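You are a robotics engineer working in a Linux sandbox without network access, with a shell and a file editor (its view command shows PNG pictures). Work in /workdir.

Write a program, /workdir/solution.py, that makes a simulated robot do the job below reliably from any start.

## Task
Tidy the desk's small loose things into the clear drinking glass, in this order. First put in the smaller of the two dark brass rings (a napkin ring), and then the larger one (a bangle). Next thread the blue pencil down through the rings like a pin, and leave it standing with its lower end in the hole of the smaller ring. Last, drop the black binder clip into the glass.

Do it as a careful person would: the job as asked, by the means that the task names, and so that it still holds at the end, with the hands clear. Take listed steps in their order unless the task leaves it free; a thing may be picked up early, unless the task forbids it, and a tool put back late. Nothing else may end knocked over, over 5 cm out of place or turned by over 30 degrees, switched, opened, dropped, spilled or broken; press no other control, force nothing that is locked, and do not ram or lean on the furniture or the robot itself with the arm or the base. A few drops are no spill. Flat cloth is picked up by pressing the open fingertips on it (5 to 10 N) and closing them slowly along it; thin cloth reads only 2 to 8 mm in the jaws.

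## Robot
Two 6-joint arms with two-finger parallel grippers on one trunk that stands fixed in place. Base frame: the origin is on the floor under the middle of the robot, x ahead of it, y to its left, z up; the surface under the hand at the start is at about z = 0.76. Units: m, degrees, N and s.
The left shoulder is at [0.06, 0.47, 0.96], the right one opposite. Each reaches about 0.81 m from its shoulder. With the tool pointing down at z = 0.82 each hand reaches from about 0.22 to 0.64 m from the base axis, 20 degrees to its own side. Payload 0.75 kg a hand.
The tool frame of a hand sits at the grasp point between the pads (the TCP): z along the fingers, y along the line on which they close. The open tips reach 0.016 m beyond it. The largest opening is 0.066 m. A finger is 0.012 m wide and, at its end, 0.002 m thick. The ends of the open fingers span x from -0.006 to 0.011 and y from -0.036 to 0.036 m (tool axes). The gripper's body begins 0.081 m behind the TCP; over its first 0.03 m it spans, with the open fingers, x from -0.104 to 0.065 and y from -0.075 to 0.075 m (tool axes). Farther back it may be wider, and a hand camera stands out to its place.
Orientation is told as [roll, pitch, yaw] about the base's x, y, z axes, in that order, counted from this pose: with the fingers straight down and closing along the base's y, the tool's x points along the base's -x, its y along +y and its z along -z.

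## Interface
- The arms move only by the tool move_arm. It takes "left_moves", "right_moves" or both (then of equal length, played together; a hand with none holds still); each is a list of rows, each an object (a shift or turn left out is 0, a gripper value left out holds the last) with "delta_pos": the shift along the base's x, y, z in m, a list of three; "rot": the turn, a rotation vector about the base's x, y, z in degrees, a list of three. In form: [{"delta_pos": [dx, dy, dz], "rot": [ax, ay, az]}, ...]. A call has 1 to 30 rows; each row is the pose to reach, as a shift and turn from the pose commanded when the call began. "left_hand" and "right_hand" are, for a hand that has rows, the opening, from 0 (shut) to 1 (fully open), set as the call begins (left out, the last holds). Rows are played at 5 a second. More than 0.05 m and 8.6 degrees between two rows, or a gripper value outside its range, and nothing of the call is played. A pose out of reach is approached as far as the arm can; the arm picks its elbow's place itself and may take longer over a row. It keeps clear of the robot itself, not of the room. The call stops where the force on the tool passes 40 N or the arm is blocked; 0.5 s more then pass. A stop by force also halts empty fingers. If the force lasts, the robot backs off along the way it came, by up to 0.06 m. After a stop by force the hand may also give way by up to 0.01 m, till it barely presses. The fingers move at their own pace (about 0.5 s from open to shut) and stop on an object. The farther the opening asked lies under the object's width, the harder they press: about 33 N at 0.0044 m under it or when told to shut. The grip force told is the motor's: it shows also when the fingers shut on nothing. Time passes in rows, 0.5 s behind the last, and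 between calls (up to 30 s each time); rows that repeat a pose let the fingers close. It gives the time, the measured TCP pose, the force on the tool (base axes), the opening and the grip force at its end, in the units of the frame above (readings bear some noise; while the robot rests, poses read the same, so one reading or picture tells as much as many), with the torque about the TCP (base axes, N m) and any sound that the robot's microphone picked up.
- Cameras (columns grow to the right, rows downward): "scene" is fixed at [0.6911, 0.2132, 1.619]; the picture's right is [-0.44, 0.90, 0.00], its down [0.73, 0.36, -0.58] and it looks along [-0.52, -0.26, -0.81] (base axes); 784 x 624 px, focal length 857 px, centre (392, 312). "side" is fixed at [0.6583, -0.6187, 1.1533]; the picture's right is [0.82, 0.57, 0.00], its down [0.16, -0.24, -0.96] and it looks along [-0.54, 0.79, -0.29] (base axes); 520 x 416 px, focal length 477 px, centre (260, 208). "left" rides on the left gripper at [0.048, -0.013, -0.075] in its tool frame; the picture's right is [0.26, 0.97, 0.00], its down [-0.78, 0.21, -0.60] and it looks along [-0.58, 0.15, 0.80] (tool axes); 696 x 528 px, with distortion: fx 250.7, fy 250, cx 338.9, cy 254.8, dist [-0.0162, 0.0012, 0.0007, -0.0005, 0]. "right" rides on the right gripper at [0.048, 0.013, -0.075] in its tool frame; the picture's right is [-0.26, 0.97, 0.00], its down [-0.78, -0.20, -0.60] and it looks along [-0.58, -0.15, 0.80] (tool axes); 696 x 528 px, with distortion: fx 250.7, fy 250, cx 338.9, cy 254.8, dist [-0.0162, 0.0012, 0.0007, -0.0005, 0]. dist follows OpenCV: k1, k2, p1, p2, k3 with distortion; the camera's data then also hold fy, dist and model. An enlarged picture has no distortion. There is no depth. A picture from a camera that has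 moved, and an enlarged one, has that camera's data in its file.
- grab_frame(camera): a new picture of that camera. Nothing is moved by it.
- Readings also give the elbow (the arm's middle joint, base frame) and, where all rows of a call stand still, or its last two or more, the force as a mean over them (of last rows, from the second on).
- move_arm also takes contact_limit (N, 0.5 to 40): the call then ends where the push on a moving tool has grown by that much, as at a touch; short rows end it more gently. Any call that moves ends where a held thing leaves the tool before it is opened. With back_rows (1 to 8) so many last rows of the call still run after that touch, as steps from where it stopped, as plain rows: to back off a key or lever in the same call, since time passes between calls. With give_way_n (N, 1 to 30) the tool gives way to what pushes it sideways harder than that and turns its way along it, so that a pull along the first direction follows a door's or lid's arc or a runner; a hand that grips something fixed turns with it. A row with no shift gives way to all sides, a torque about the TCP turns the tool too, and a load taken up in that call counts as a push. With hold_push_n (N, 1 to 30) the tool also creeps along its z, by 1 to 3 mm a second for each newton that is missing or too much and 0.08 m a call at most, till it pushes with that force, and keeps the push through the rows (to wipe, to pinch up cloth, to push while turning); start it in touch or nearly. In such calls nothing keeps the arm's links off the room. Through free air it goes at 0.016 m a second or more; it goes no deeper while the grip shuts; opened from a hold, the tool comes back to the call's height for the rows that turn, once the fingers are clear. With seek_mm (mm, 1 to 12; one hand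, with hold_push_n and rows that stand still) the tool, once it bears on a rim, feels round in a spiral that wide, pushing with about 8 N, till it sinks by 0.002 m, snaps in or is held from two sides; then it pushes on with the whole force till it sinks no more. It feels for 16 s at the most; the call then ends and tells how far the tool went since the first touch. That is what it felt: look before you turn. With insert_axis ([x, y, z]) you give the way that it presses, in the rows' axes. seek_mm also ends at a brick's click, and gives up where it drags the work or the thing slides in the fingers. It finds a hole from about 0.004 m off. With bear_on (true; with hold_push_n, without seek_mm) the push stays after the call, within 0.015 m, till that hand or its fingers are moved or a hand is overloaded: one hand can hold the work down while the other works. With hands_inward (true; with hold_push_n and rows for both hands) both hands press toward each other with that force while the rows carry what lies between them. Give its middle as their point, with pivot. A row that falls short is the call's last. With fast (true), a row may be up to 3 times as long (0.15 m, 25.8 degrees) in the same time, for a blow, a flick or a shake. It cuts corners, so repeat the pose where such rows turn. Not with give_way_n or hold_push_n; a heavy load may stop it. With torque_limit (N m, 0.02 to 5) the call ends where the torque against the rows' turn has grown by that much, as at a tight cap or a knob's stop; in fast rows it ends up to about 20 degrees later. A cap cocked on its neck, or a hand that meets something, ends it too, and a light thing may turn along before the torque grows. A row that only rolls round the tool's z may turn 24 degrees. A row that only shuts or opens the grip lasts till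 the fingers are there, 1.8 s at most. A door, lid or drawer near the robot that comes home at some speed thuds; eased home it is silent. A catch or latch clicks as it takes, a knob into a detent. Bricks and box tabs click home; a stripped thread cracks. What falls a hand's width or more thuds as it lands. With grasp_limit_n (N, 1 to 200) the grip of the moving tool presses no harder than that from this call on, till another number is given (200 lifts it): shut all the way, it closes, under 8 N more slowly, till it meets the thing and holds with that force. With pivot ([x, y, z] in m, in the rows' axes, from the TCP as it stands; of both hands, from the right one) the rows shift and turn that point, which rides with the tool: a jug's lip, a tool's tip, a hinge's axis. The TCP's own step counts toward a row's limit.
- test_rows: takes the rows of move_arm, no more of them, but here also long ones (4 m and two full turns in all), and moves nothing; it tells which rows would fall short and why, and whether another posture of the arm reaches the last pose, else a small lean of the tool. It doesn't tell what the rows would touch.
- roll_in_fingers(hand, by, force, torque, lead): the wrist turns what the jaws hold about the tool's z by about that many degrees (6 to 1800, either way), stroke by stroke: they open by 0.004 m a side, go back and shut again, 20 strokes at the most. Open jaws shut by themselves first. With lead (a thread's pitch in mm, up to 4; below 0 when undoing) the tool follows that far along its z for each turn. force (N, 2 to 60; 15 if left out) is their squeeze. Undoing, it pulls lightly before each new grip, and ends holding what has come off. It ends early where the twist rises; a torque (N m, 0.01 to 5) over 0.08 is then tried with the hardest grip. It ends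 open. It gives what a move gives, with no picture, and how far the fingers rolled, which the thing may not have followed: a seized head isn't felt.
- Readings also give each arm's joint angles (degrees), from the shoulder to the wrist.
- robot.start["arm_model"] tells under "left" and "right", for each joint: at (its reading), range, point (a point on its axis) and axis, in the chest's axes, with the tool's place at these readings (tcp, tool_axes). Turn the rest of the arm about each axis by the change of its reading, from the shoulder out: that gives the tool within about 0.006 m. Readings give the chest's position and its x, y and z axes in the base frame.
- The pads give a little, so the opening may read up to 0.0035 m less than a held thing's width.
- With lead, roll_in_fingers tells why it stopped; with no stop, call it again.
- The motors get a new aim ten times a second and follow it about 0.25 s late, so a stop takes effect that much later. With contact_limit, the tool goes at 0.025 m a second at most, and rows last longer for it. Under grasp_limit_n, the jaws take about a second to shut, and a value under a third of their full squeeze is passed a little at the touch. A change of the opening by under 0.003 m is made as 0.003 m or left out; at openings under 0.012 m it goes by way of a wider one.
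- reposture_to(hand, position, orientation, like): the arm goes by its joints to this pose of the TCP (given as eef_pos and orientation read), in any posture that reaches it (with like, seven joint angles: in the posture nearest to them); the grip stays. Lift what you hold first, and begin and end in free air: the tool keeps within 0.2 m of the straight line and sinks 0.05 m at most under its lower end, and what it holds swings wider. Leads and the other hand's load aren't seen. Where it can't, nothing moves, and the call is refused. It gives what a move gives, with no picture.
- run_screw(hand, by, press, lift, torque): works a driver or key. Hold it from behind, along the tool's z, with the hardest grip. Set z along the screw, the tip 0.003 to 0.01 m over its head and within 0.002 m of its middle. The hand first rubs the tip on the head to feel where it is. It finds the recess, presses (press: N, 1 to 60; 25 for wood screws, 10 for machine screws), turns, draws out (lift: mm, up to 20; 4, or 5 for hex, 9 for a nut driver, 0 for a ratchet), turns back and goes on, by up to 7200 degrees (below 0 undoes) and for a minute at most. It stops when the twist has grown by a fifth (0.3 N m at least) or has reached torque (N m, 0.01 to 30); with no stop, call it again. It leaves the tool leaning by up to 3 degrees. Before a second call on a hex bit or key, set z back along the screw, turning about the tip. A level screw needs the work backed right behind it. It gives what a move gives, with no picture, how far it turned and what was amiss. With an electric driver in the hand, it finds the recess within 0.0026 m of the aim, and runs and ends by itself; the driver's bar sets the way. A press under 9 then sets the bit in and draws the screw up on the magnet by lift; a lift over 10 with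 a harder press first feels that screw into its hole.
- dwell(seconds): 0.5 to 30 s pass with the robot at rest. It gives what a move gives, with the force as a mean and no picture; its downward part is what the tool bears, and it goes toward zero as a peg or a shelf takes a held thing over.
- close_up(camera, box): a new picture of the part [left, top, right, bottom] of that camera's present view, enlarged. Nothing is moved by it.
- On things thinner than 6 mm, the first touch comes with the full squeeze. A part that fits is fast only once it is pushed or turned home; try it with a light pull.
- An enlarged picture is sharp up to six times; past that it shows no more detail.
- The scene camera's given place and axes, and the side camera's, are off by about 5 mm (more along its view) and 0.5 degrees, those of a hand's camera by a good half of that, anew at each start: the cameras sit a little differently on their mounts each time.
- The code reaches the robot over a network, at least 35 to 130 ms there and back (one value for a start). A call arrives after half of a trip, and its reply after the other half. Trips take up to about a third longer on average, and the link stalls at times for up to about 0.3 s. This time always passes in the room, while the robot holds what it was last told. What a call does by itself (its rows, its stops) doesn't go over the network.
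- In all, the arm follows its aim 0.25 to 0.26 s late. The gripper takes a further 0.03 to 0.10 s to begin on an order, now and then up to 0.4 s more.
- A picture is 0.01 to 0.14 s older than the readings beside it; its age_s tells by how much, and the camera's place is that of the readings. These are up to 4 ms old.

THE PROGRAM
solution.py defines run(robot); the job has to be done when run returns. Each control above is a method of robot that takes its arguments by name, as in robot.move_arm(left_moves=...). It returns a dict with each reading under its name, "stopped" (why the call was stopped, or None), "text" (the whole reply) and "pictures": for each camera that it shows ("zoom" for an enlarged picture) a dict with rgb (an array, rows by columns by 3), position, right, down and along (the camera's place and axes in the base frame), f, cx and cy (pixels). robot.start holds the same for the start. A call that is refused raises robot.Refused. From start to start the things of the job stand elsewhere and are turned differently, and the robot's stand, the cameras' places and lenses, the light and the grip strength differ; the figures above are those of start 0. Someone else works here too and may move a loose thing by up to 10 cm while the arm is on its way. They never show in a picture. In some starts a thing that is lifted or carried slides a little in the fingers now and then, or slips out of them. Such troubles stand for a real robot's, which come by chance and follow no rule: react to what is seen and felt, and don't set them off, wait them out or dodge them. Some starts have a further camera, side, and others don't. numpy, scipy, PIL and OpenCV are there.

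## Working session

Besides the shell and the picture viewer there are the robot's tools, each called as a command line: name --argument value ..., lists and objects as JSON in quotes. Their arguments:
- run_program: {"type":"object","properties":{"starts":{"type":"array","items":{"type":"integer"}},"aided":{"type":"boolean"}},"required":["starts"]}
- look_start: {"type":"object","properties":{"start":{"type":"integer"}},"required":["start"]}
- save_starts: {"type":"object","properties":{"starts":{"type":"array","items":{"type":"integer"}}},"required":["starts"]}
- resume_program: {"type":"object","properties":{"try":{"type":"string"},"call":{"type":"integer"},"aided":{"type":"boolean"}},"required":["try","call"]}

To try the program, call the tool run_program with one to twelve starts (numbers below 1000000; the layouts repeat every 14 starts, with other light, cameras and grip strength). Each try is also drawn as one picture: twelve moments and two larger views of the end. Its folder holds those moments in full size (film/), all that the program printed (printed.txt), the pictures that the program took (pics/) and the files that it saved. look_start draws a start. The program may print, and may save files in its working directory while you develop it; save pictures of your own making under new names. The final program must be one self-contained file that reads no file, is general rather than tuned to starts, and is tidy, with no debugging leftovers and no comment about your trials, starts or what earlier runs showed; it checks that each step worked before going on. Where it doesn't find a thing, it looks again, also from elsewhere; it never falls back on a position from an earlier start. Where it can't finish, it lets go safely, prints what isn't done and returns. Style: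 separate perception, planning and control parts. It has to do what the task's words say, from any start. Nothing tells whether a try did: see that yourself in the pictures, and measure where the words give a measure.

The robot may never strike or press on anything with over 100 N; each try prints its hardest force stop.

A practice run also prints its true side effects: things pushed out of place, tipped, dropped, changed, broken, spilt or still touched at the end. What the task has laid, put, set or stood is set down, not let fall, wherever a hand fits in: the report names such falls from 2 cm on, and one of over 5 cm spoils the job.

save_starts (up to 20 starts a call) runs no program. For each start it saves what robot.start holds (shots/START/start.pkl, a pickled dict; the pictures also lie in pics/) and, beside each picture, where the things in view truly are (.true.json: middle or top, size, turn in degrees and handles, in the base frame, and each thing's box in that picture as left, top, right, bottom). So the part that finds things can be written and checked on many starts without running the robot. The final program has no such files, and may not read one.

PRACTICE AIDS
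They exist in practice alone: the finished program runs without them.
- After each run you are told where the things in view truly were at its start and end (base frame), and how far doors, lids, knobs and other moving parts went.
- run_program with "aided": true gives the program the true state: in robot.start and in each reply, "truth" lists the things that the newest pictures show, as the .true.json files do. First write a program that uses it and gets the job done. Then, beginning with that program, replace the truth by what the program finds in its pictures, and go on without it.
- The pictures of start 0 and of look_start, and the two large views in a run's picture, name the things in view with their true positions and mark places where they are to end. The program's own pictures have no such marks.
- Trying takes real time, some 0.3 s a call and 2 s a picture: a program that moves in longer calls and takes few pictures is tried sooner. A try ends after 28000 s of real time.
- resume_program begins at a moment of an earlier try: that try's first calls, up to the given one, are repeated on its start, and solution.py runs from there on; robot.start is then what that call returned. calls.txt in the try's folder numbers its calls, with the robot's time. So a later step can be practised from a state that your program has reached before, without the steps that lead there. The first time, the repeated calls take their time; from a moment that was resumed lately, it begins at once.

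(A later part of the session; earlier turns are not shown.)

View /workdir/v/sc0.png

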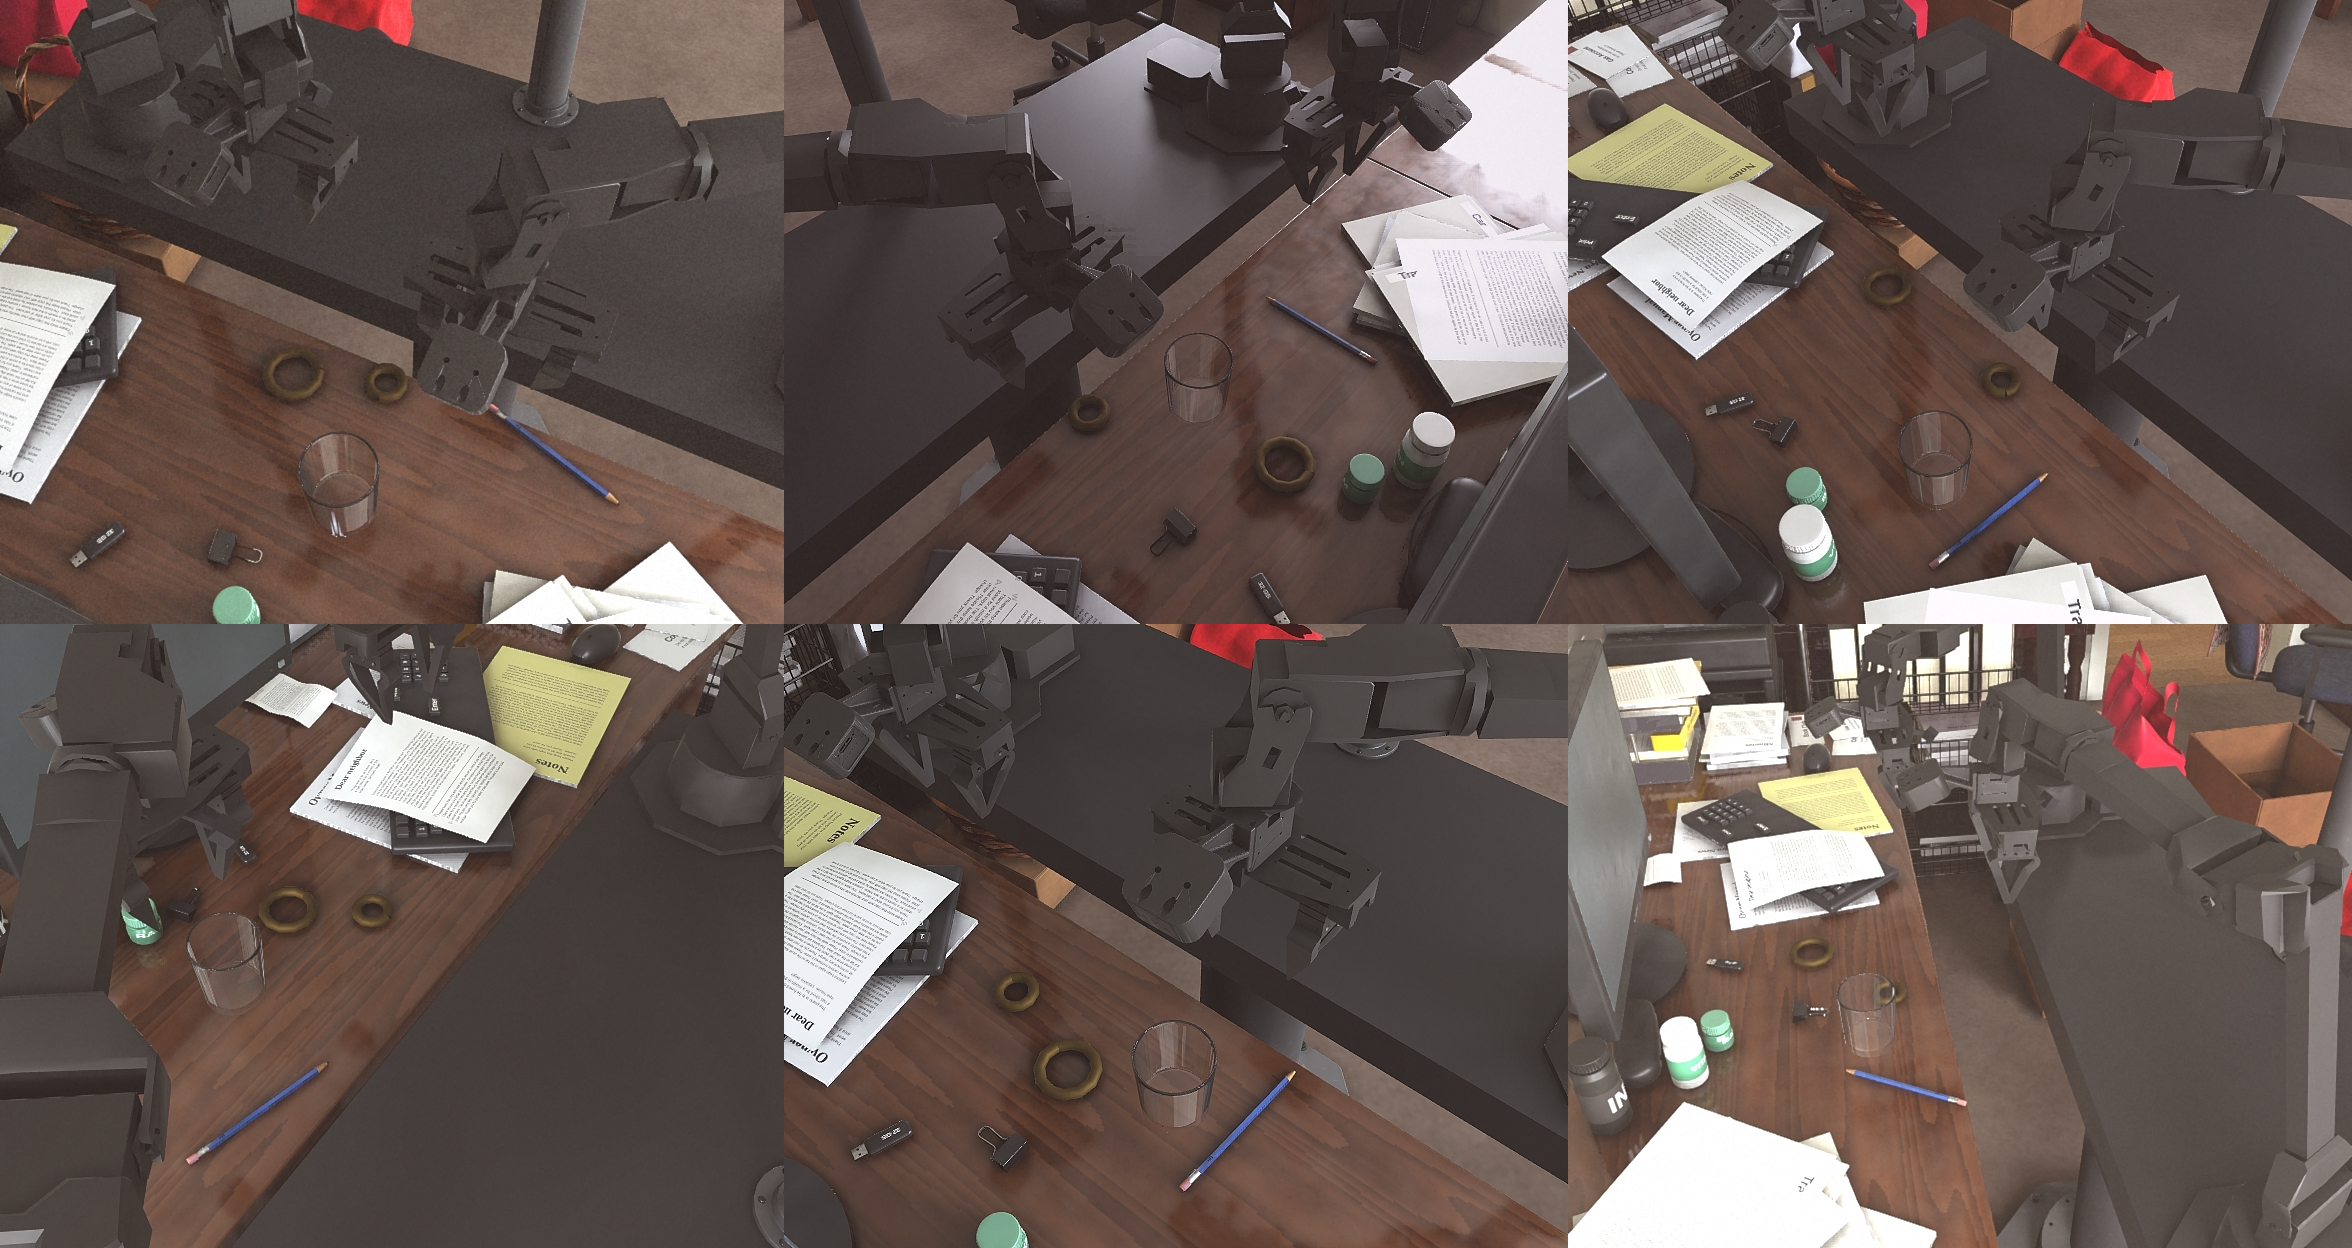

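View /workdir/v/sc1.png

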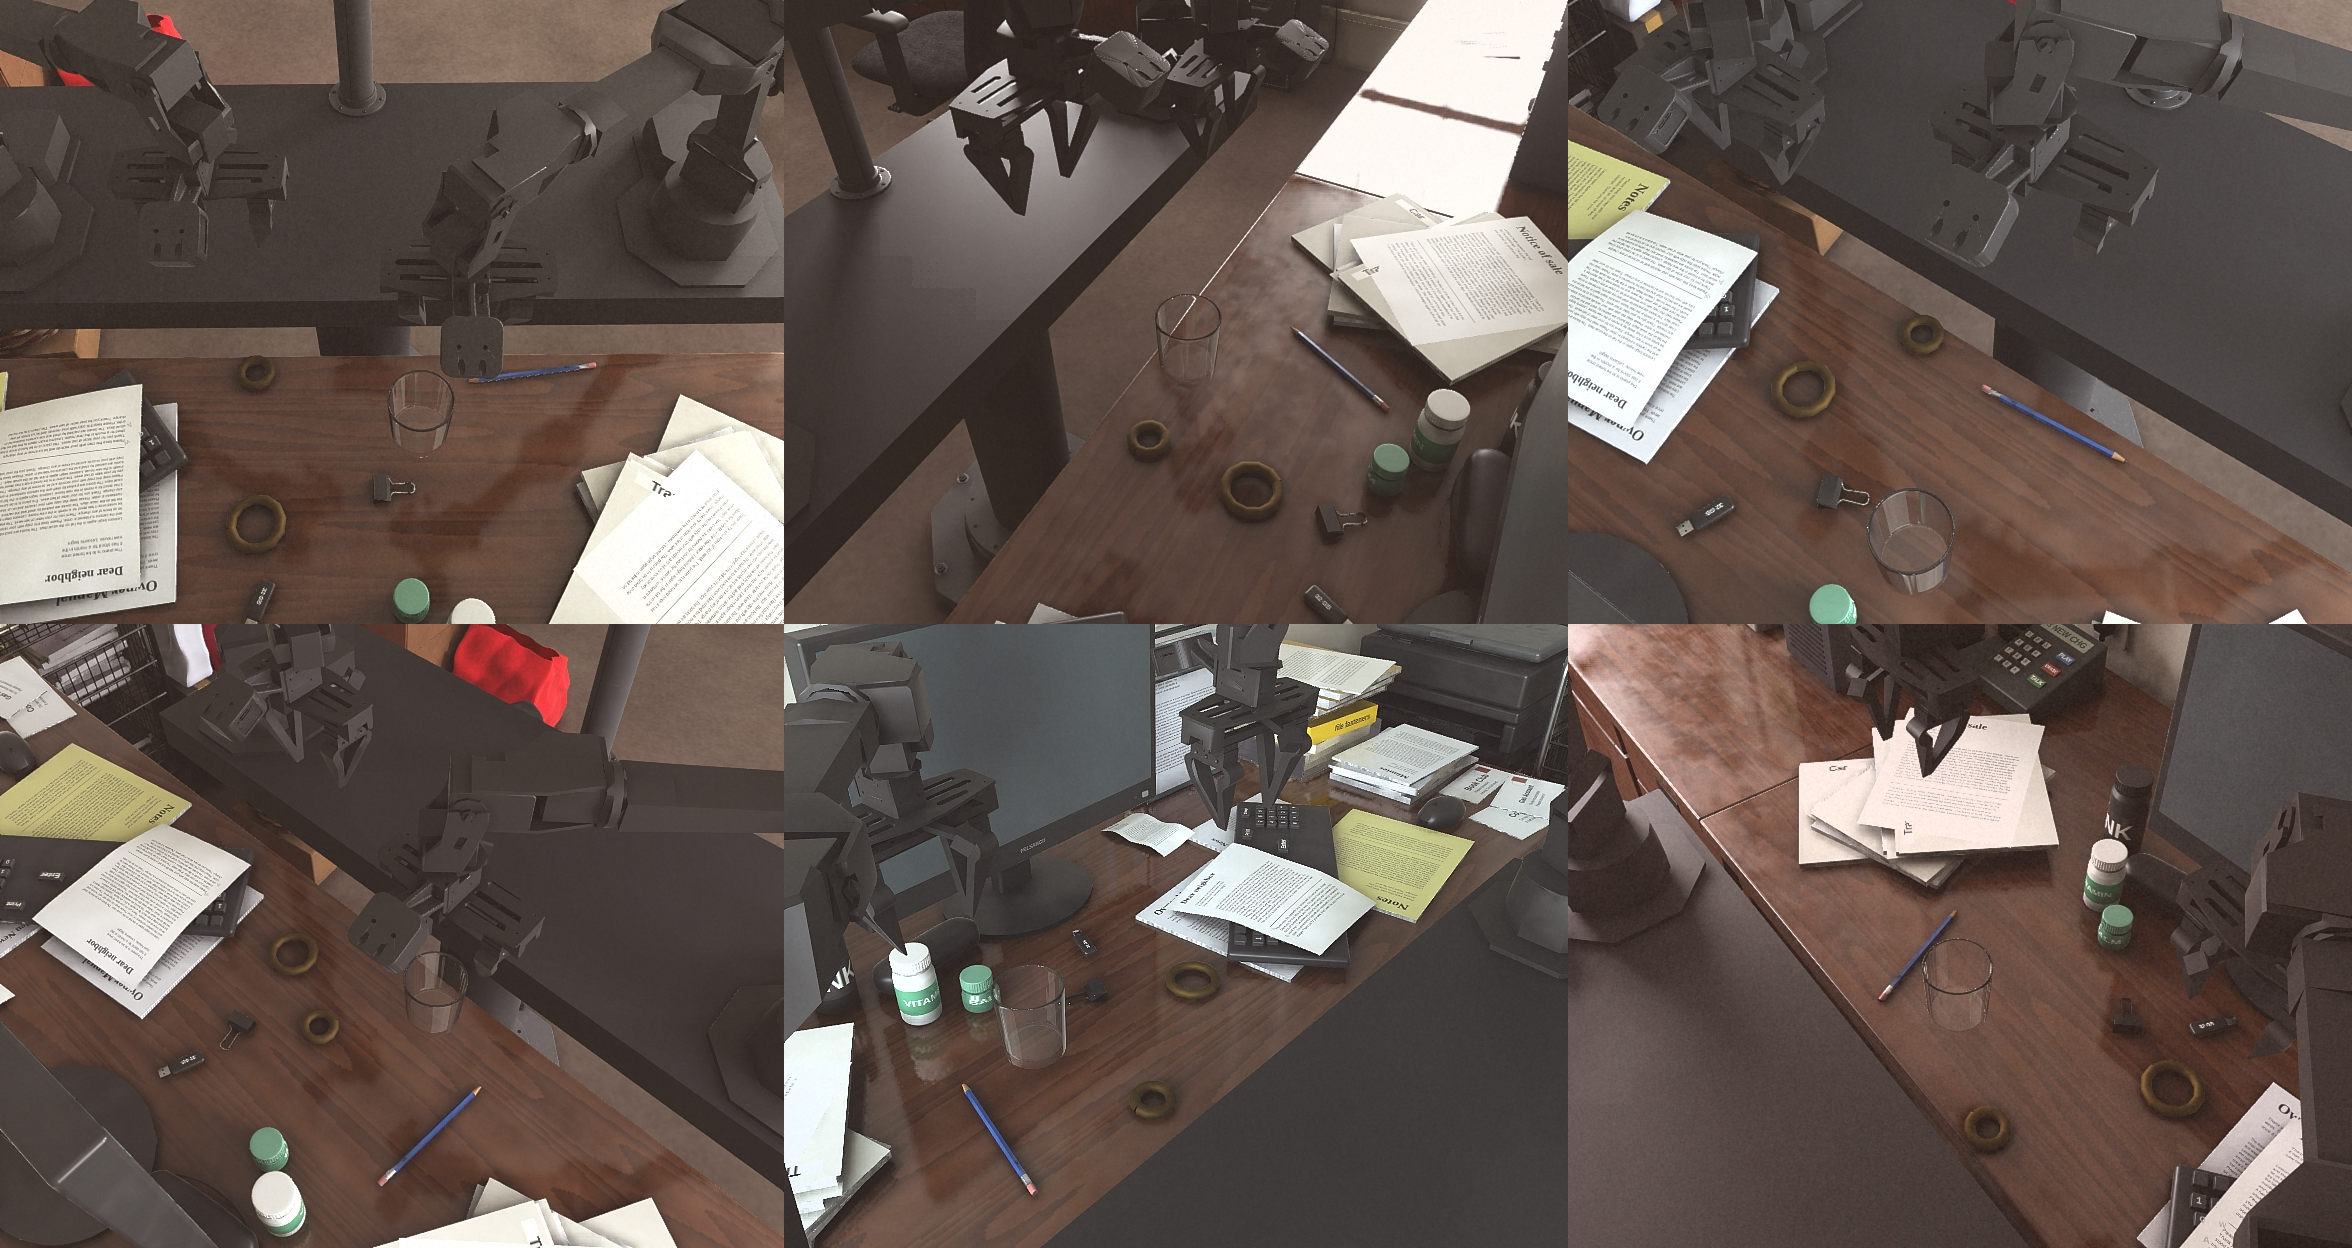

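View /workdir/v/sc2.png

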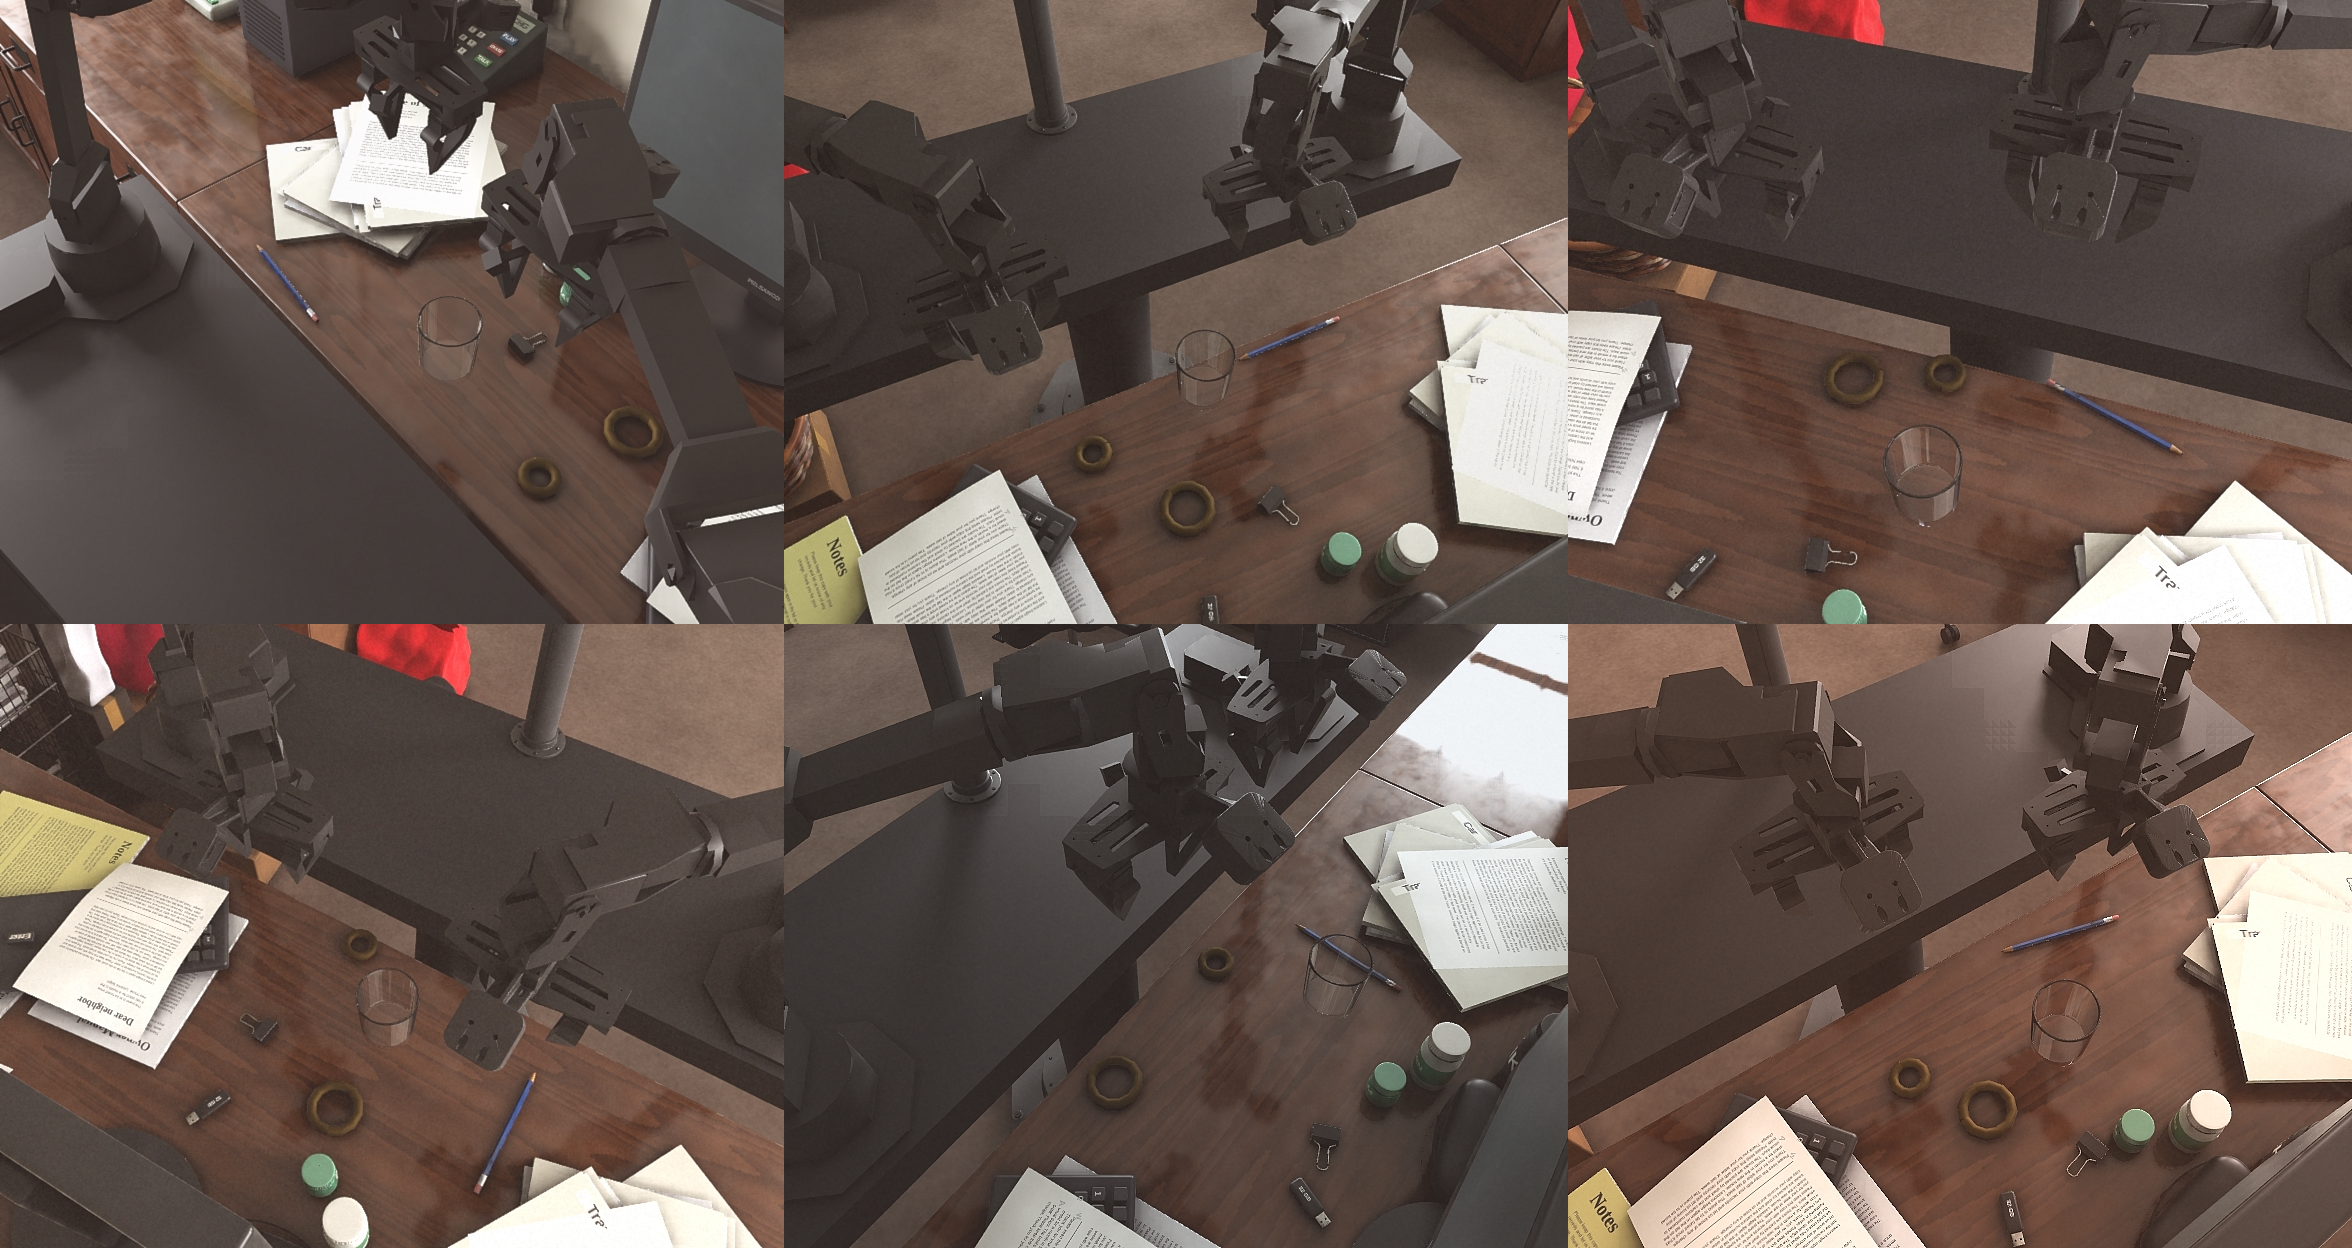

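```bash
cd /workdir; cat > solution.py <<'E'
import numpy as np, pickle, os, sys
def run(robot):
    print(os.getcwd(), sys.version, [m for m in dir(robot) if not m.startswith('_')])
    s=robot.start
    print(s.keys()); print(s['truth'])
    P=s['pictures']
    def proj(c,p):
        d=np.array(p)-c['position']; z=d@c['along']
        return np.array([c['cx']+c['f']*(d@c['right'])/z,c['cy']+c['f']*(d@c['down'])/z]),z
    tr=s['truth']
    things=tr['things'] if isinstance(tr,dict) else tr
    out={}
    for t in things:
        if t['name'] in('napkin ring','brass bangle','tumbler','pencil','binder clip'):
            for cam in('scene','side'):
                u,z=proj(P[cam],t['centre'])
                h=max(max(t['size'])*0.7*P[cam]['f']/z,40)
                try:
                    r=robot.close_up(camera=cam,box=[int(u[0]-h*1.25),int(u[1]-h),int(u[0]+h*1.25),int(u[1]+h)])
                    print(t['name'],cam,r['text'],{k:(v if k!='rgb' else v.shape) for k,v in r['pictures']['zoom'].items()})
                    out[t['name'],cam]=r['pictures']['zoom']
                except robot.Refused as e: print(e)
    u,z=proj(P['side'],np.array(s['right_eef_pos'])+[0,0,.04])
    r=robot.close_up(camera='side',box=[int(u[0]-75),int(u[1]-60),int(u[0]+75),int(u[1]+60)])
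    out['grip']=r['pictures']['zoom']
    r=robot.move_arm(right_moves=[{}],right_hand=0.0)
    print(r['text'],list(r['pictures']),r.keys())
    r=robot.close_up(camera='side',box=[int(u[0]-75),int(u[1]-60),int(u[0]+75),int(u[1]+60)])
    r=robot.grab_frame(camera='right')
    print(r['text'],r.keys())
    pickle.dump(out,open('out.pkl','wb'))
E
```

```text
(no output)
```

run_program --starts '[4]' --aided true

```text
start 4: the program ran to its end; ended at 3 s after 14 calls; force stops 0; side effects: none; picture: runs/002_start4/film.png
truly, at the start (base frame, m): napkin ring middle [0.333, -0.12, 0.766], turned -119.0 degrees; tumbler middle [0.33, 0.1, 0.806], turned -90.0 degrees; brass bangle middle [0.37, -0.009, 0.766], turned -115.0 degrees; pencil middle [0.314, 0.17, 0.764], turned 174.0 degrees; binder clip middle [0.472, -0.007, 0.768], turned 180.0 degrees; letter middle [0.41, -0.345, 0.787], its own corners [[0.273, -0.268, 0.79], [0.301, -0.455, 0.77], [0.547, -0.422, 0.789], [0.518, -0.235, 0.766]], 100% lying open; stapled manual middle [0.425, -0.31, 0.763], turned -82.0 degrees; lid middle [0.575, 0.13, 0.844], turned -90.0 degrees; lid middle [0.54, 0.07, 0.799], turned -90.0 degrees; usb stick middle [0.54, -0.1, 0.764], turned -20.0 degrees; monitor middle [0.7, -0.115, 0.975], turned -88.0 degrees; vitamin bottle middle [0.575, 0.13, 0.804], turned -90.0 degrees; balm jar middle [0.54, 0.07, 0.781], turned -90.0 degrees; keyboard middle [0.445, -0.425, 0.778], turned -52.0 degrees; lid middle [0.67, 0.19, 0.879], turned -90.0 degrees; file folder middle [0.55, 0.402, 0.798], turned 58.0 degrees
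truly, at the end (base frame, m): napkin ring middle [0.333, -0.12, 0.766], turned -119.0 degrees; tumbler middle [0.33, 0.1, 0.806], turned -90.0 degrees; brass bangle middle [0.37, -0.009, 0.766], turned -115.0 degrees; pencil middle [0.314, 0.17, 0.764], turned 174.0 degrees; binder clip middle [0.472, -0.007, 0.768], turned 180.0 degrees; letter middle [0.41, -0.345, 0.787], its own corners [[0.273, -0.268, 0.79], [0.301, -0.455, 0.77], [0.547, -0.422, 0.789], [0.518, -0.235, 0.766]], 100% lying open; stapled manual middle [0.425, -0.31, 0.763], turned -82.0 degrees; lid middle [0.575, 0.13, 0.844], turned -90.0 degrees; lid middle [0.54, 0.07, 0.799], turned -90.0 degrees; usb stick middle [0.54, -0.1, 0.764], turned -20.0 degrees; monitor middle [0.7, -0.115, 0.975], turned -88.0 degrees; vitamin bottle middle [0.575, 0.13, 0.804], turned -90.0 degrees; balm jar middle [0.54, 0.07, 0.781], turned -90.0 degrees; keyboard middle [0.445, -0.425, 0.778], turned -52.0 degrees; lid middle [0.67, 0.19, 0.879], turned -90.0 degrees; file folder middle [0.55, 0.402, 0.798], turned 58.0 degrees
, 'cx': 1019.0, 'cy': -486.0, 'age_s': 0.107, 'rgb': (624, 784, 3)}
brass bangle side 5.20 times; it has an f, cx and cy of its own {'position': array([-0.1774,  0.5185,  1.2544]), 'right': array([-0.7799, -0.626 ,  0.    ]), 'down': array([-0.245 ,  0.3052, -0.9203]), 'along': array([ 0.576 , -0.7177, -0.3913]), 'f': 2897.5, 'cx': 577.2, 'cy': -296.4, 'age_s': 0.132, 'rgb': (416, 520, 3)}
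626 is not a number from 0 to 624
473 is not a number from 0 to 416
binder clip scene 7.80 times; it has an f, cx and cy of its own {'position': array([0.6403, 0.3373, 1.5273]), 'right': array([-0.6125,  0.7905,  0.    ]), 'down': array([ 0.6196,  0.48  , -0.621 ]), 'along': array([-0.4909, -0.3804, -0.7838]), 'f': 6457.0, 'cx': 1749.2, 'cy': -1294.8, 'age_s': 0.106, 'rgb': (624, 784, 3)}
binder clip side 5.20 times; it has an f, cx and cy of its own {'position': array([-0.1774,  0.5185,  1.2544]), 'right': array([-0.7799, -0.626 ,  0.    ]), 'down': array([-0.245 ,  0.3052, -0.9203]), 'along': array([ 0.576 , -0.7177, -0.3913]), 'f': 2897.5, 'cx': 811.2, 'cy': -182.0, 'age_s': 0.107, 'rgb': (416, 520, 3)}
clock: 2.6
left_eef_pos: [0.3133, 0.1658, 1.0597]
left_orientation: [0.5, 0.4, -0.1]
left_wrist_force: [-1.9, 2.7, -2.7]
left_mean force: [-2.09, 2.5, -1.82]
left_moment: [-0.17, -0.17, -0.01]
left_finger_gap: 0.066
left_finger_force: 0.0
left_joint angles: [50.2, 7.5, 0.0, 80.6, 0.0, 92.6, 50.1]
left_elbow: [0.123, 0.3941, 1.25]
right_eef_pos: [0.3211, -0.1488, 1.0384]
right_orientation: [-0.7, 0.5, 0.1]
right_wrist_force: [-2.4, -3.7, -3.0]
right_mean force: [-2.32, -3.42, -2.93]
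right_moment: [0.34, -0.16, 0.03]
right_finger_gap: 0.0
right_finger_force: 17.2
right_joint angles: [50.9, 11.2, 0.0, 79.6, 0.0, 90.0, 50.8]
right_elbow: [0.134, -0.379, 1.2432]
right joints allow a turn about the tool's z of: [120.0, -220.0]
chest position: [-0.0002, -0.0002, 0.9601]
chest axes: [[1.0, 0.0, 0.0], [0.0, 1.0, 0.0], [0.0, 0.0, 1.0]] [] dict_keys(['stopped', 'text', 'clock', 'left_eef_pos', 'left_orientation', 'left_wrist_force', 'left_mean force', 'left_moment', 'left_finger_gap', 'left_finger_force', 'left_joint angles', 'left_elbow', 'right_eef_pos', 'right_orientation', 'right_wrist_force', 'right_mean force', 'right_moment', 'right_finger_gap', 'right_finger_force', 'right_joint angles', 'right_elbow', "right joints allow a turn about the tool's z of", 'chest position', 'chest axes', 'truth', 'pictures'])
taken dict_keys(['stopped', 'text', 'taken', 'truth', 'pictures'])
```

```bash
cd /workdir; ls -R runs | head -70; head -c 1500 runs/002_start4/printed.txt; cat runs/002_start4/calls.txt
```

```text
runs:
002_start4

runs/002_start4:
calls.txt
film
film.png
out.pkl
pics
printed.txt
solution.py

runs/002_start4/film:
00_0s.png
01_0s.png
02_0s.png
03_0s.png
04_0s.png
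05_0s.png
06_3s.png
07_3s.png
08_3s.png
09_3s.png
10_3s.png
11_3s.png

runs/002_start4/pics:
000_left.json
000_left.png
000_right.json
000_right.png
000_scene.json
000_scene.png
000_side.json
000_side.png
001_zoom.json
001_zoom.png
002_zoom.json
002_zoom.png
003_zoom.json
003_zoom.png
004_zoom.json
004_zoom.png
005_zoom.json
005_zoom.png
006_zoom.json
006_zoom.png
007_zoom.json
007_zoom.png
008_zoom.json
008_zoom.png
009_zoom.json
009_zoom.png
011_zoom.json
011_zoom.png
012_right.json
012_right.png
/workdir/runs/002_start4 3.13.15 (main, Aug  5 2026, 12:25:43) [GCC 15.3.0] ['Refused', 'start']
dict_keys(['stopped', 'text', 'clock', 'left_eef_pos', 'left_orientation', 'left_wrist_force', 'left_moment', 'left_finger_gap', 'left_finger_force', 'left_joint angles', 'left_elbow', 'right_eef_pos', 'right_orientation', 'right_wrist_force', 'right_moment', 'right_finger_gap', 'right_finger_force', 'right_joint angles', 'right_elbow', 'chest position', 'chest axes', 'truth', 'pictures', 'arm_model'])
[{'name': 'napkin ring', 'centre': [0.333, -0.12, 0.766], 'size': [0.057, 0.057, 0.017], 'yaw': -119.0, 'tilt': 0, 'foot_top_z': [0.758, 0.774]}, {'name': 'tumbler', 'centre': [0.33, 0.1, 0.806], 'size': [0.08, 0.078, 0.092], 'yaw': -90.0, 'tilt': 0, 'foot_top_z': [0.76, 0.852]}, {'name': 'brass bangle', 'centre': [0.37, -0.009, 0.766], 'size': [0.077, 0.077, 0.017], 'yaw': -115.0, 'tilt': 0, 'foot_top_z': [0.758, 0.774]}, {'name': 'pencil', 'centre': [0.314, 0.17, 0.764], 'size': [0.172, 0.008, 0.008], 'yaw': 174.0, 'tilt': 0, 'foot_top_z': [0.76, 0.768]}, {'name': 'binder clip', 'centre': [0.472, -0.007, 0.768], 'size': [0.032, 0.053, 0.017], 'yaw': 180.0, 'tilt': 0, 'foot_top_z': [0.76, 0.777]}, {'name': 'letter', 'centre': [0.41, -0.345, 0.787], 'corners': [[0.547, -0.422, 0.789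], [0.518, -0.235, 0.766], [0.273, -0.268, 0.79], [0.301, -0.455, 0.77]], 'top_z': 0.792, 'own_corners': [[0.273, -0.268, 0.79], [0.301, -0.455, 0.77], [0.547, -0.422, 0.789], [0.518, -0.235, 0.766]], 'li1 0.1 s close_up
2 0.2 s close_up
3 0.4 s close_up
4 0.5 s close_up
5 0.6 s close_up
6 0.8 s close_up
7 1.1 s close_up
8 1.3 s close_up
9 1.4 s close_up
10 2.6 s move_arm
11 2.8 s close_up
12 2.9 s grab_frame
```

```bash
cd /workdir; cat > mont.py <<'E'
import cv2,numpy as np,sys
def mont(files,out,cols=3,w=640,label=True):
    ims=[]
    for f in files:
        im=cv2.imread(f) if isinstance(f,str) else f
        h=int(w*0.78)
        s=min(w/im.shape[1],h/im.shape[0])
        im=cv2.resize(im,None,fx=s,fy=s,interpolation=cv2.INTER_AREA if s<1 else cv2.INTER_CUBIC)
        c=np.zeros((h,w,3),np.uint8); c[:im.shape[0],:im.shape[1]]=im[:h,:w]
        if label and isinstance(f,str): cv2.putText(c,'/'.join(f.split('/')[-3:]).replace('/pics','').replace('.png',''),(4,14),0,0.45,(0,255,255),1)
        ims.append(c)
    while len(ims)%cols: ims.append(np.zeros_like(ims[0]))
    cv2.imwrite(out,np.vstack([np.hstack(ims[i:i+cols]) for i in range(0,len(ims),cols)]))
if __name__=='__main__':
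    mont(sys.argv[4:],sys.argv[1],int(sys.argv[2]),int(sys.argv[3]))
E
python3 mont.py v/a.png 4 520 runs/002_start4/pics/*zoom.png runs/002_start4/pics/012_right.png runs/002_start4/pics/000_side.png
```

```text
(no output)
```

View /workdir/v/a.png

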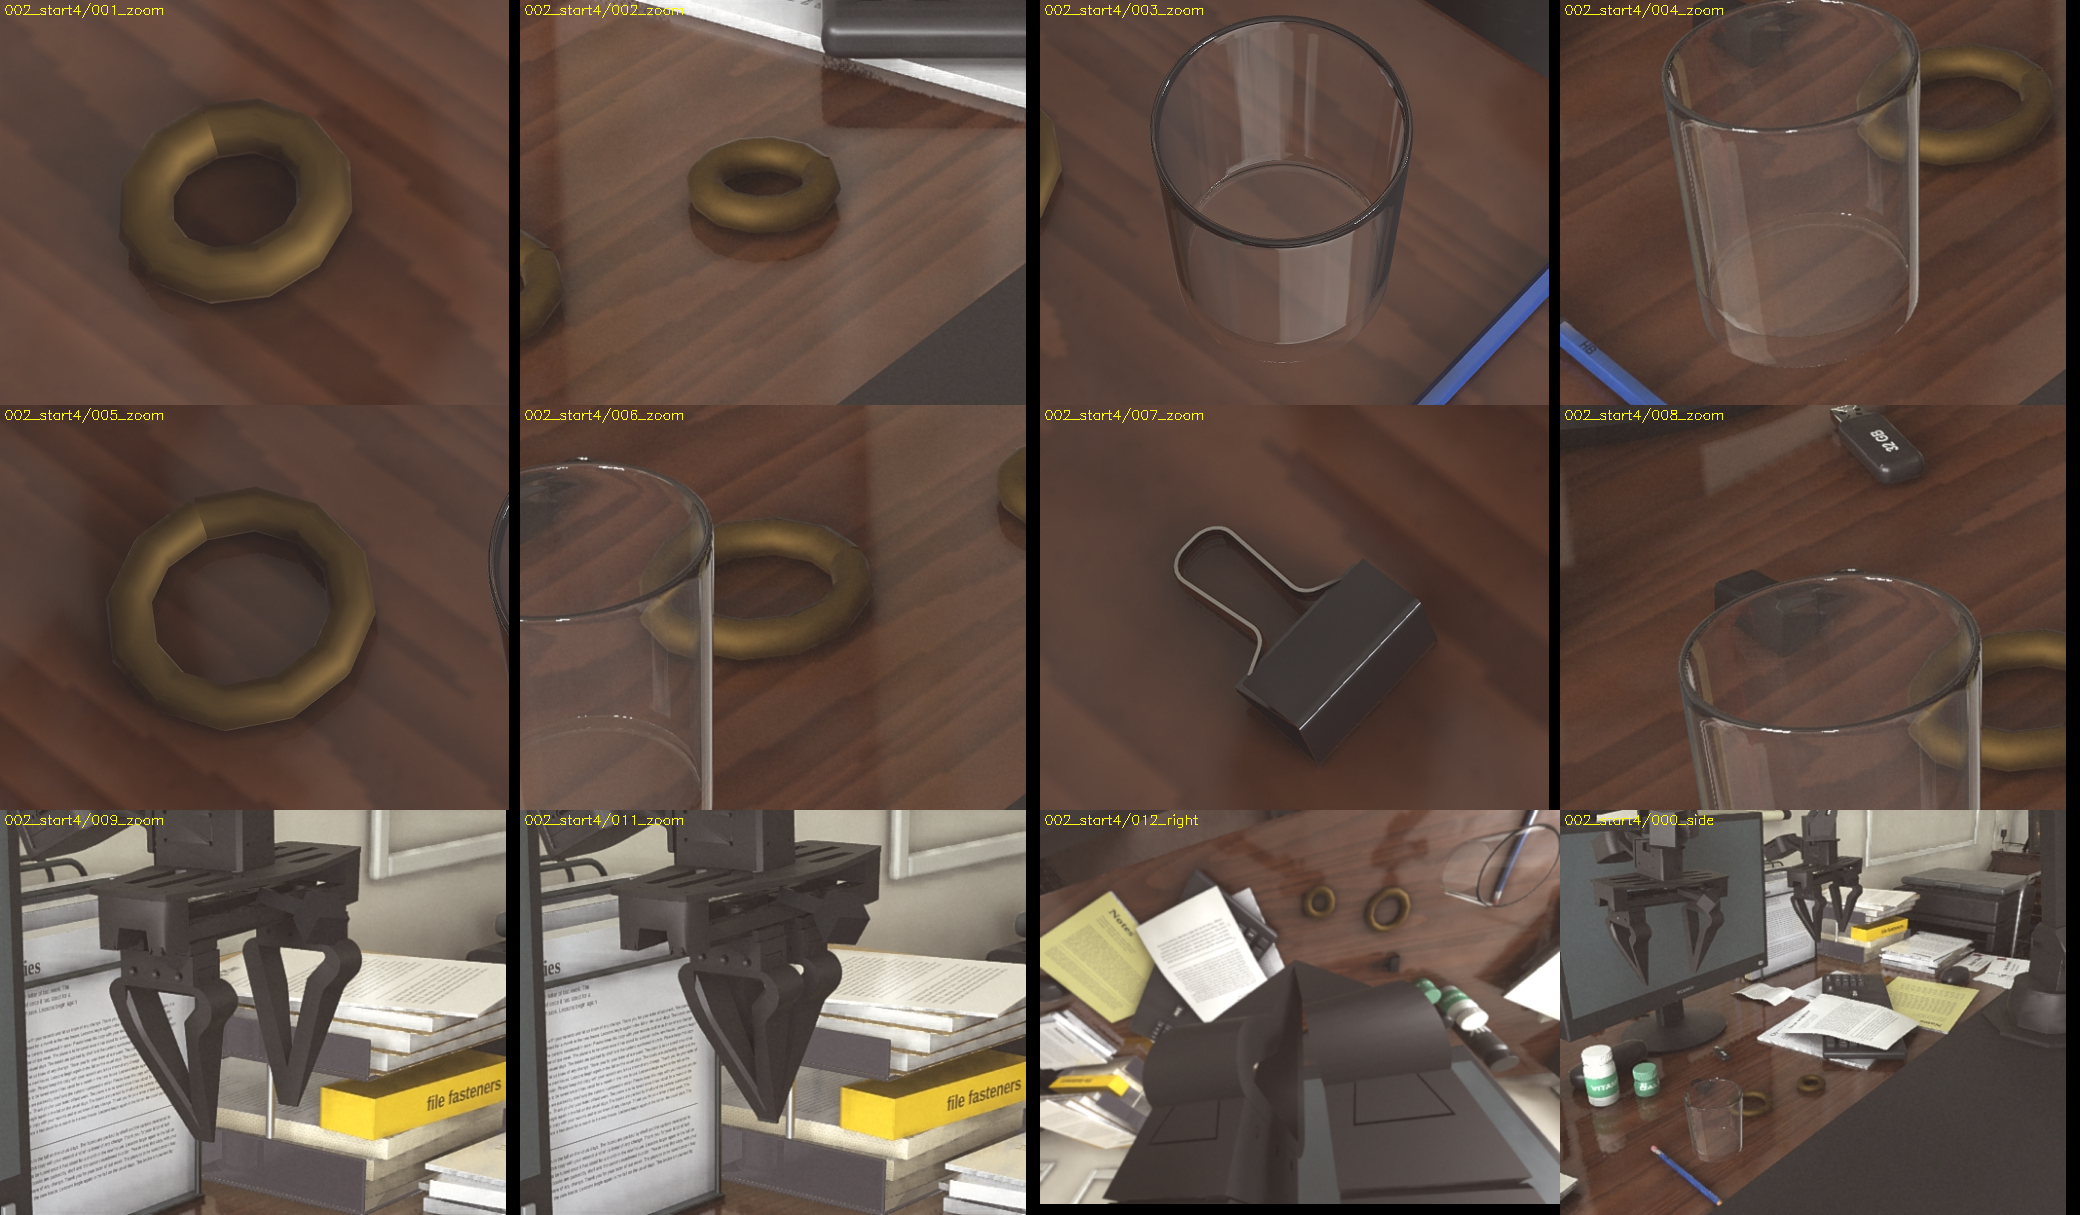

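```bash
cd /workdir; cat runs/002_start4/pics/001_zoom.json runs/002_start4/pics/003_zoom.json runs/002_start4/pics/004_zoom.json runs/002_start4/pics/005_zoom.json; echo; python3 - <<'E'
import pickle,numpy as np
for s in range(20):
    d=pickle.load(open(f'shots/{s}/start.pkl','rb'))
    c=d['pictures']['side']; print(s,c['position'],c['along'],c['f'],c['rgb'].shape, d['pictures']['left']['rgb'].shape, d['pictures']['left']['dist'],d['pictures']['left']['cx'], d['pictures']['scene']['rgb'].shape)
E
cat > solution.py <<'E'
import numpy as np, pickle, os, sys
from scipy.spatial.transform import Rotation as Rot
R0=np.diag([-1.,1,-1])
def run(robot):
    s=robot.start
    P=s['pictures']
    def proj(c,p):
        d=np.array(p)-c['position']; z=d@c['along']
        return np.array([c['cx']+c['f']*(d@c['right'])/z,c['cy']+c['f']*(d@c['down'])/z]),z
    c=P['side']
    cmd=[np.array(s['left_eef_pos']),Rot.from_euler('xyz',s['left_orientation'],degrees=True).as_matrix()@R0]
    def go(p,R,**k):
        dp=p-cmd[0]; rv=Rot.from_matrix(R@cmd[1].T).as_rotvec(degrees=True)
        n=int(max(np.linalg.norm(dp)/0.03,np.linalg.norm(rv)/8,1))+1
        r=robot.move_arm(left_moves=[dict(delta_pos=list(dp*i/n),rot=list(rv*i/n)) for i in range(1,n+1)],**k)
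        cmd[0]=p; cmd[1]=R
        print(p,r['left_eef_pos'],r['left_orientation'],r['left_joint angles'],r['stopped'])
        return r
    p=np.array([0.30,0.25,0.98])
    look=p+[0,0,0.04]-c['position']; az=np.degrees(np.arctan2(look[1],look[0])); el=np.degrees(np.arcsin(-look[2]/np.linalg.norm(look)))
    print(az,el)
    base=Rot.from_euler('ZY',[az,el],degrees=True).as_matrix()
    out=[]
    for yaw,hand in((0,1.0),(0,0.0),(90,0.0),(90,1.0)):
        R=base@Rot.from_euler('z',yaw,degrees=True).as_matrix()@R0
        r=go(p,R,left_hand=hand)
        u,z=proj(c,np.array(r['left_eef_pos'])-0.05*R[:,2])
        h=0.12*c['f']/z
        z=robot.close_up(camera='side',box=[int(u[0]-h*1.25),int(u[1]-h),int(u[0]+h*1.25),int(u[1]+h)])['pictures']['zoom']
        out.append((r['left_eef_pos'],r['left_orientation'],z))
        robot.grab_frame(camera='left')
    pickle.dump(out,open('out.pkl','wb'))
E
```

```text
{"position": [0.6403, 0.3373, 1.5273], "right": [-0.6125, 0.7905, 0.0], "down": [0.6196, 0.48, -0.621], "along": [-0.4909, -0.3804, -0.7838], "f": 6457.0, "cx": 1608.8, "cy": -124.8, "age_s": 0.122}{"position": [0.6403, 0.3373, 1.5273], "right": [-0.6125, 0.7905, 0.0], "down": [0.6196, 0.48, -0.621], "along": [-0.4909, -0.3804, -0.7838], "f": 3913.3, "cx": 380.2, "cy": -373.5, "age_s": 0.115}{"position": [-0.1774, 0.5185, 1.2544], "right": [-0.7799, -0.626, 0.0], "down": [-0.245, 0.3052, -0.9203], "along": [0.576, -0.7177, -0.3913], "f": 2466.0, "cx": 691.5, "cy": -305.4, "age_s": 0.106}{"position": [0.6403, 0.3373, 1.5273], "right": [-0.6125, 0.7905, 0.0], "down": [0.6196, 0.48, -0.621], "along": [-0.4909, -0.3804, -0.7838], "f": 4966.9, "cx": 1019.0, "cy": -486.0, "age_s": 0.107}
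0 [ 0.6583 -0.6187  1.1533] [-0.5434  0.7882 -0.2887] 476.6 (416, 520, 3) (528, 696, 3) [-0.0162  0.0012  0.0007 -0.0005  0.    ] 338.9 (624, 784, 3)
1 [ 0.5728 -1.0105  1.2827] [-0.3012  0.9032 -0.3059] 571.5 (416, 520, 3) (528, 696, 3) [-0.0162  0.0012  0.0007 -0.0005  0.    ] 338.9 (624, 784, 3)
2 [0.1321 0.6882 1.1724] [ 0.2746 -0.9157 -0.2933] 516.9 (416, 520, 3) (528, 696, 3) [-0.0162  0.0012  0.0007 -0.0005  0.    ] 338.9 (624, 784, 3)
3 [ 0.4545 -0.6868  1.1751] [-0.216   0.9174 -0.3341] 563.4 (416, 520, 3) (528, 696, 3) [-0.0162  0.0012  0.0007 -0.0005  0.    ] 338.9 (624, 784, 3)
4 [-0.1774  0.5185  1.2544] [ 0.576  -0.7177 -0.3913] 557.2 (416, 520, 3) (528, 696, 3) [-0.0162  0.0012  0.0007 -0.0005  0.    ] 338.9 (624, 784, 3)
5 [ 0.6203 -0.7607  1.2459] [-0.3245  0.8515 -0.4119] 466.7 (416, 520, 3) (528, 696, 3) [-0.0162  0.0012  0.0007 -0.0005  0.    ] 338.9 (624, 784, 3)
6 [ 0.3401 -0.7365  1.1643] [-0.1491  0.9444 -0.2931] 503.8 (416, 520, 3) (528, 696, 3) [-0.0162  0.0012  0.0007 -0.0005  0.    ] 338.9 (624, 784, 3)
7 [0.7442 0.5788 1.2941] [-0.4421 -0.7808 -0.4415] 533.5 (416, 520, 3) (528, 696, 3) [-0.0162  0.0012  0.0007 -0.0005  0.    ] 338.9 (624, 784, 3)
8 [ 0.707  -0.5709  1.1661] [-0.5706  0.7567 -0.3192] 459.1 (416, 520, 3) (528, 696, 3) [-0.0162  0.0012  0.0007 -0.0005  0.    ] 338.9 (624, 784, 3)
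9 [ 0.5644 -0.6581  1.2544] [-0.3824  0.8203 -0.4253] 530.7 (416, 520, 3) (528, 696, 3) [-0.0162  0.0012  0.0007 -0.0005  0.    ] 338.9 (624, 784, 3)
10 [ 0.3413 -0.6999  1.2613] [-0.1152  0.8988 -0.423 ] 482.6 (416, 520, 3) (528, 696, 3) [-0.0162  0.0012  0.0007 -0.0005  0.    ] 338.9 (624, 784, 3)
11 [0.7242 0.6046 1.2585] [-0.5667 -0.7133 -0.4124] 522.2 (416, 520, 3) (528, 696, 3) [-0.0162  0.0012  0.0007 -0.0005  0.    ] 338.9 (624, 784, 3)
12 [ 0.4667 -0.6951  1.1485] [-0.3036  0.8956 -0.3251] 516.8 (416, 520, 3) (528, 696, 3) [-0.0162  0.0012  0.0007 -0.0005  0.    ] 338.9 (624, 784, 3)
13 [-0.143  -0.5366  1.2092] [ 0.5767  0.7487 -0.3269] 543.9 (416, 520, 3) (528, 696, 3) [-0.0162  0.0012  0.0007 -0.0005  0.    ] 338.9 (624, 784, 3)
14 [ 0.7082 -0.9851  1.2005] [-0.4255  0.8754 -0.2293] 571.5 (416, 520, 3) (528, 696, 3) [-0.0162  0.0012  0.0007 -0.0005  0.    ] 338.9 (624, 784, 3)
15 [0.5889 0.7355 1.1727] [-0.3943 -0.85   -0.3493] 520.3 (416, 520, 3) (528, 696, 3) [-0.0162  0.0012  0.0007 -0.0005  0.    ] 338.9 (624, 784, 3)
16 [0.7508 0.4917 1.2864] [-0.5586 -0.6651 -0.4956] 483.7 (416, 520, 3) (528, 696, 3) [-0.0162  0.0012  0.0007 -0.0005  0.    ] 338.9 (624, 784, 3)
17 [-0.1825 -0.5241  1.2138] [ 0.5513  0.7677 -0.3266] 549.3 (416, 520, 3) (528, 696, 3) [-0.0162  0.0012  0.0007 -0.0005  0.    ] 338.9 (624, 784, 3)
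18 [0.8143 0.4265 1.2674] [-0.7281 -0.5162 -0.451 ] 498.1 (416, 520, 3) (528, 696, 3) [-0.0162  0.0012  0.0007 -0.0005  0.    ] 338.9 (624, 784, 3)
19 [0.2852 0.6914 1.2421] [ 0.0333 -0.9208 -0.3886] 514.5 (416, 520, 3) (528, 696, 3) [-0.0162  0.0012  0.0007 -0.0005  0.    ] 338.9 (624, 784, 3)
```

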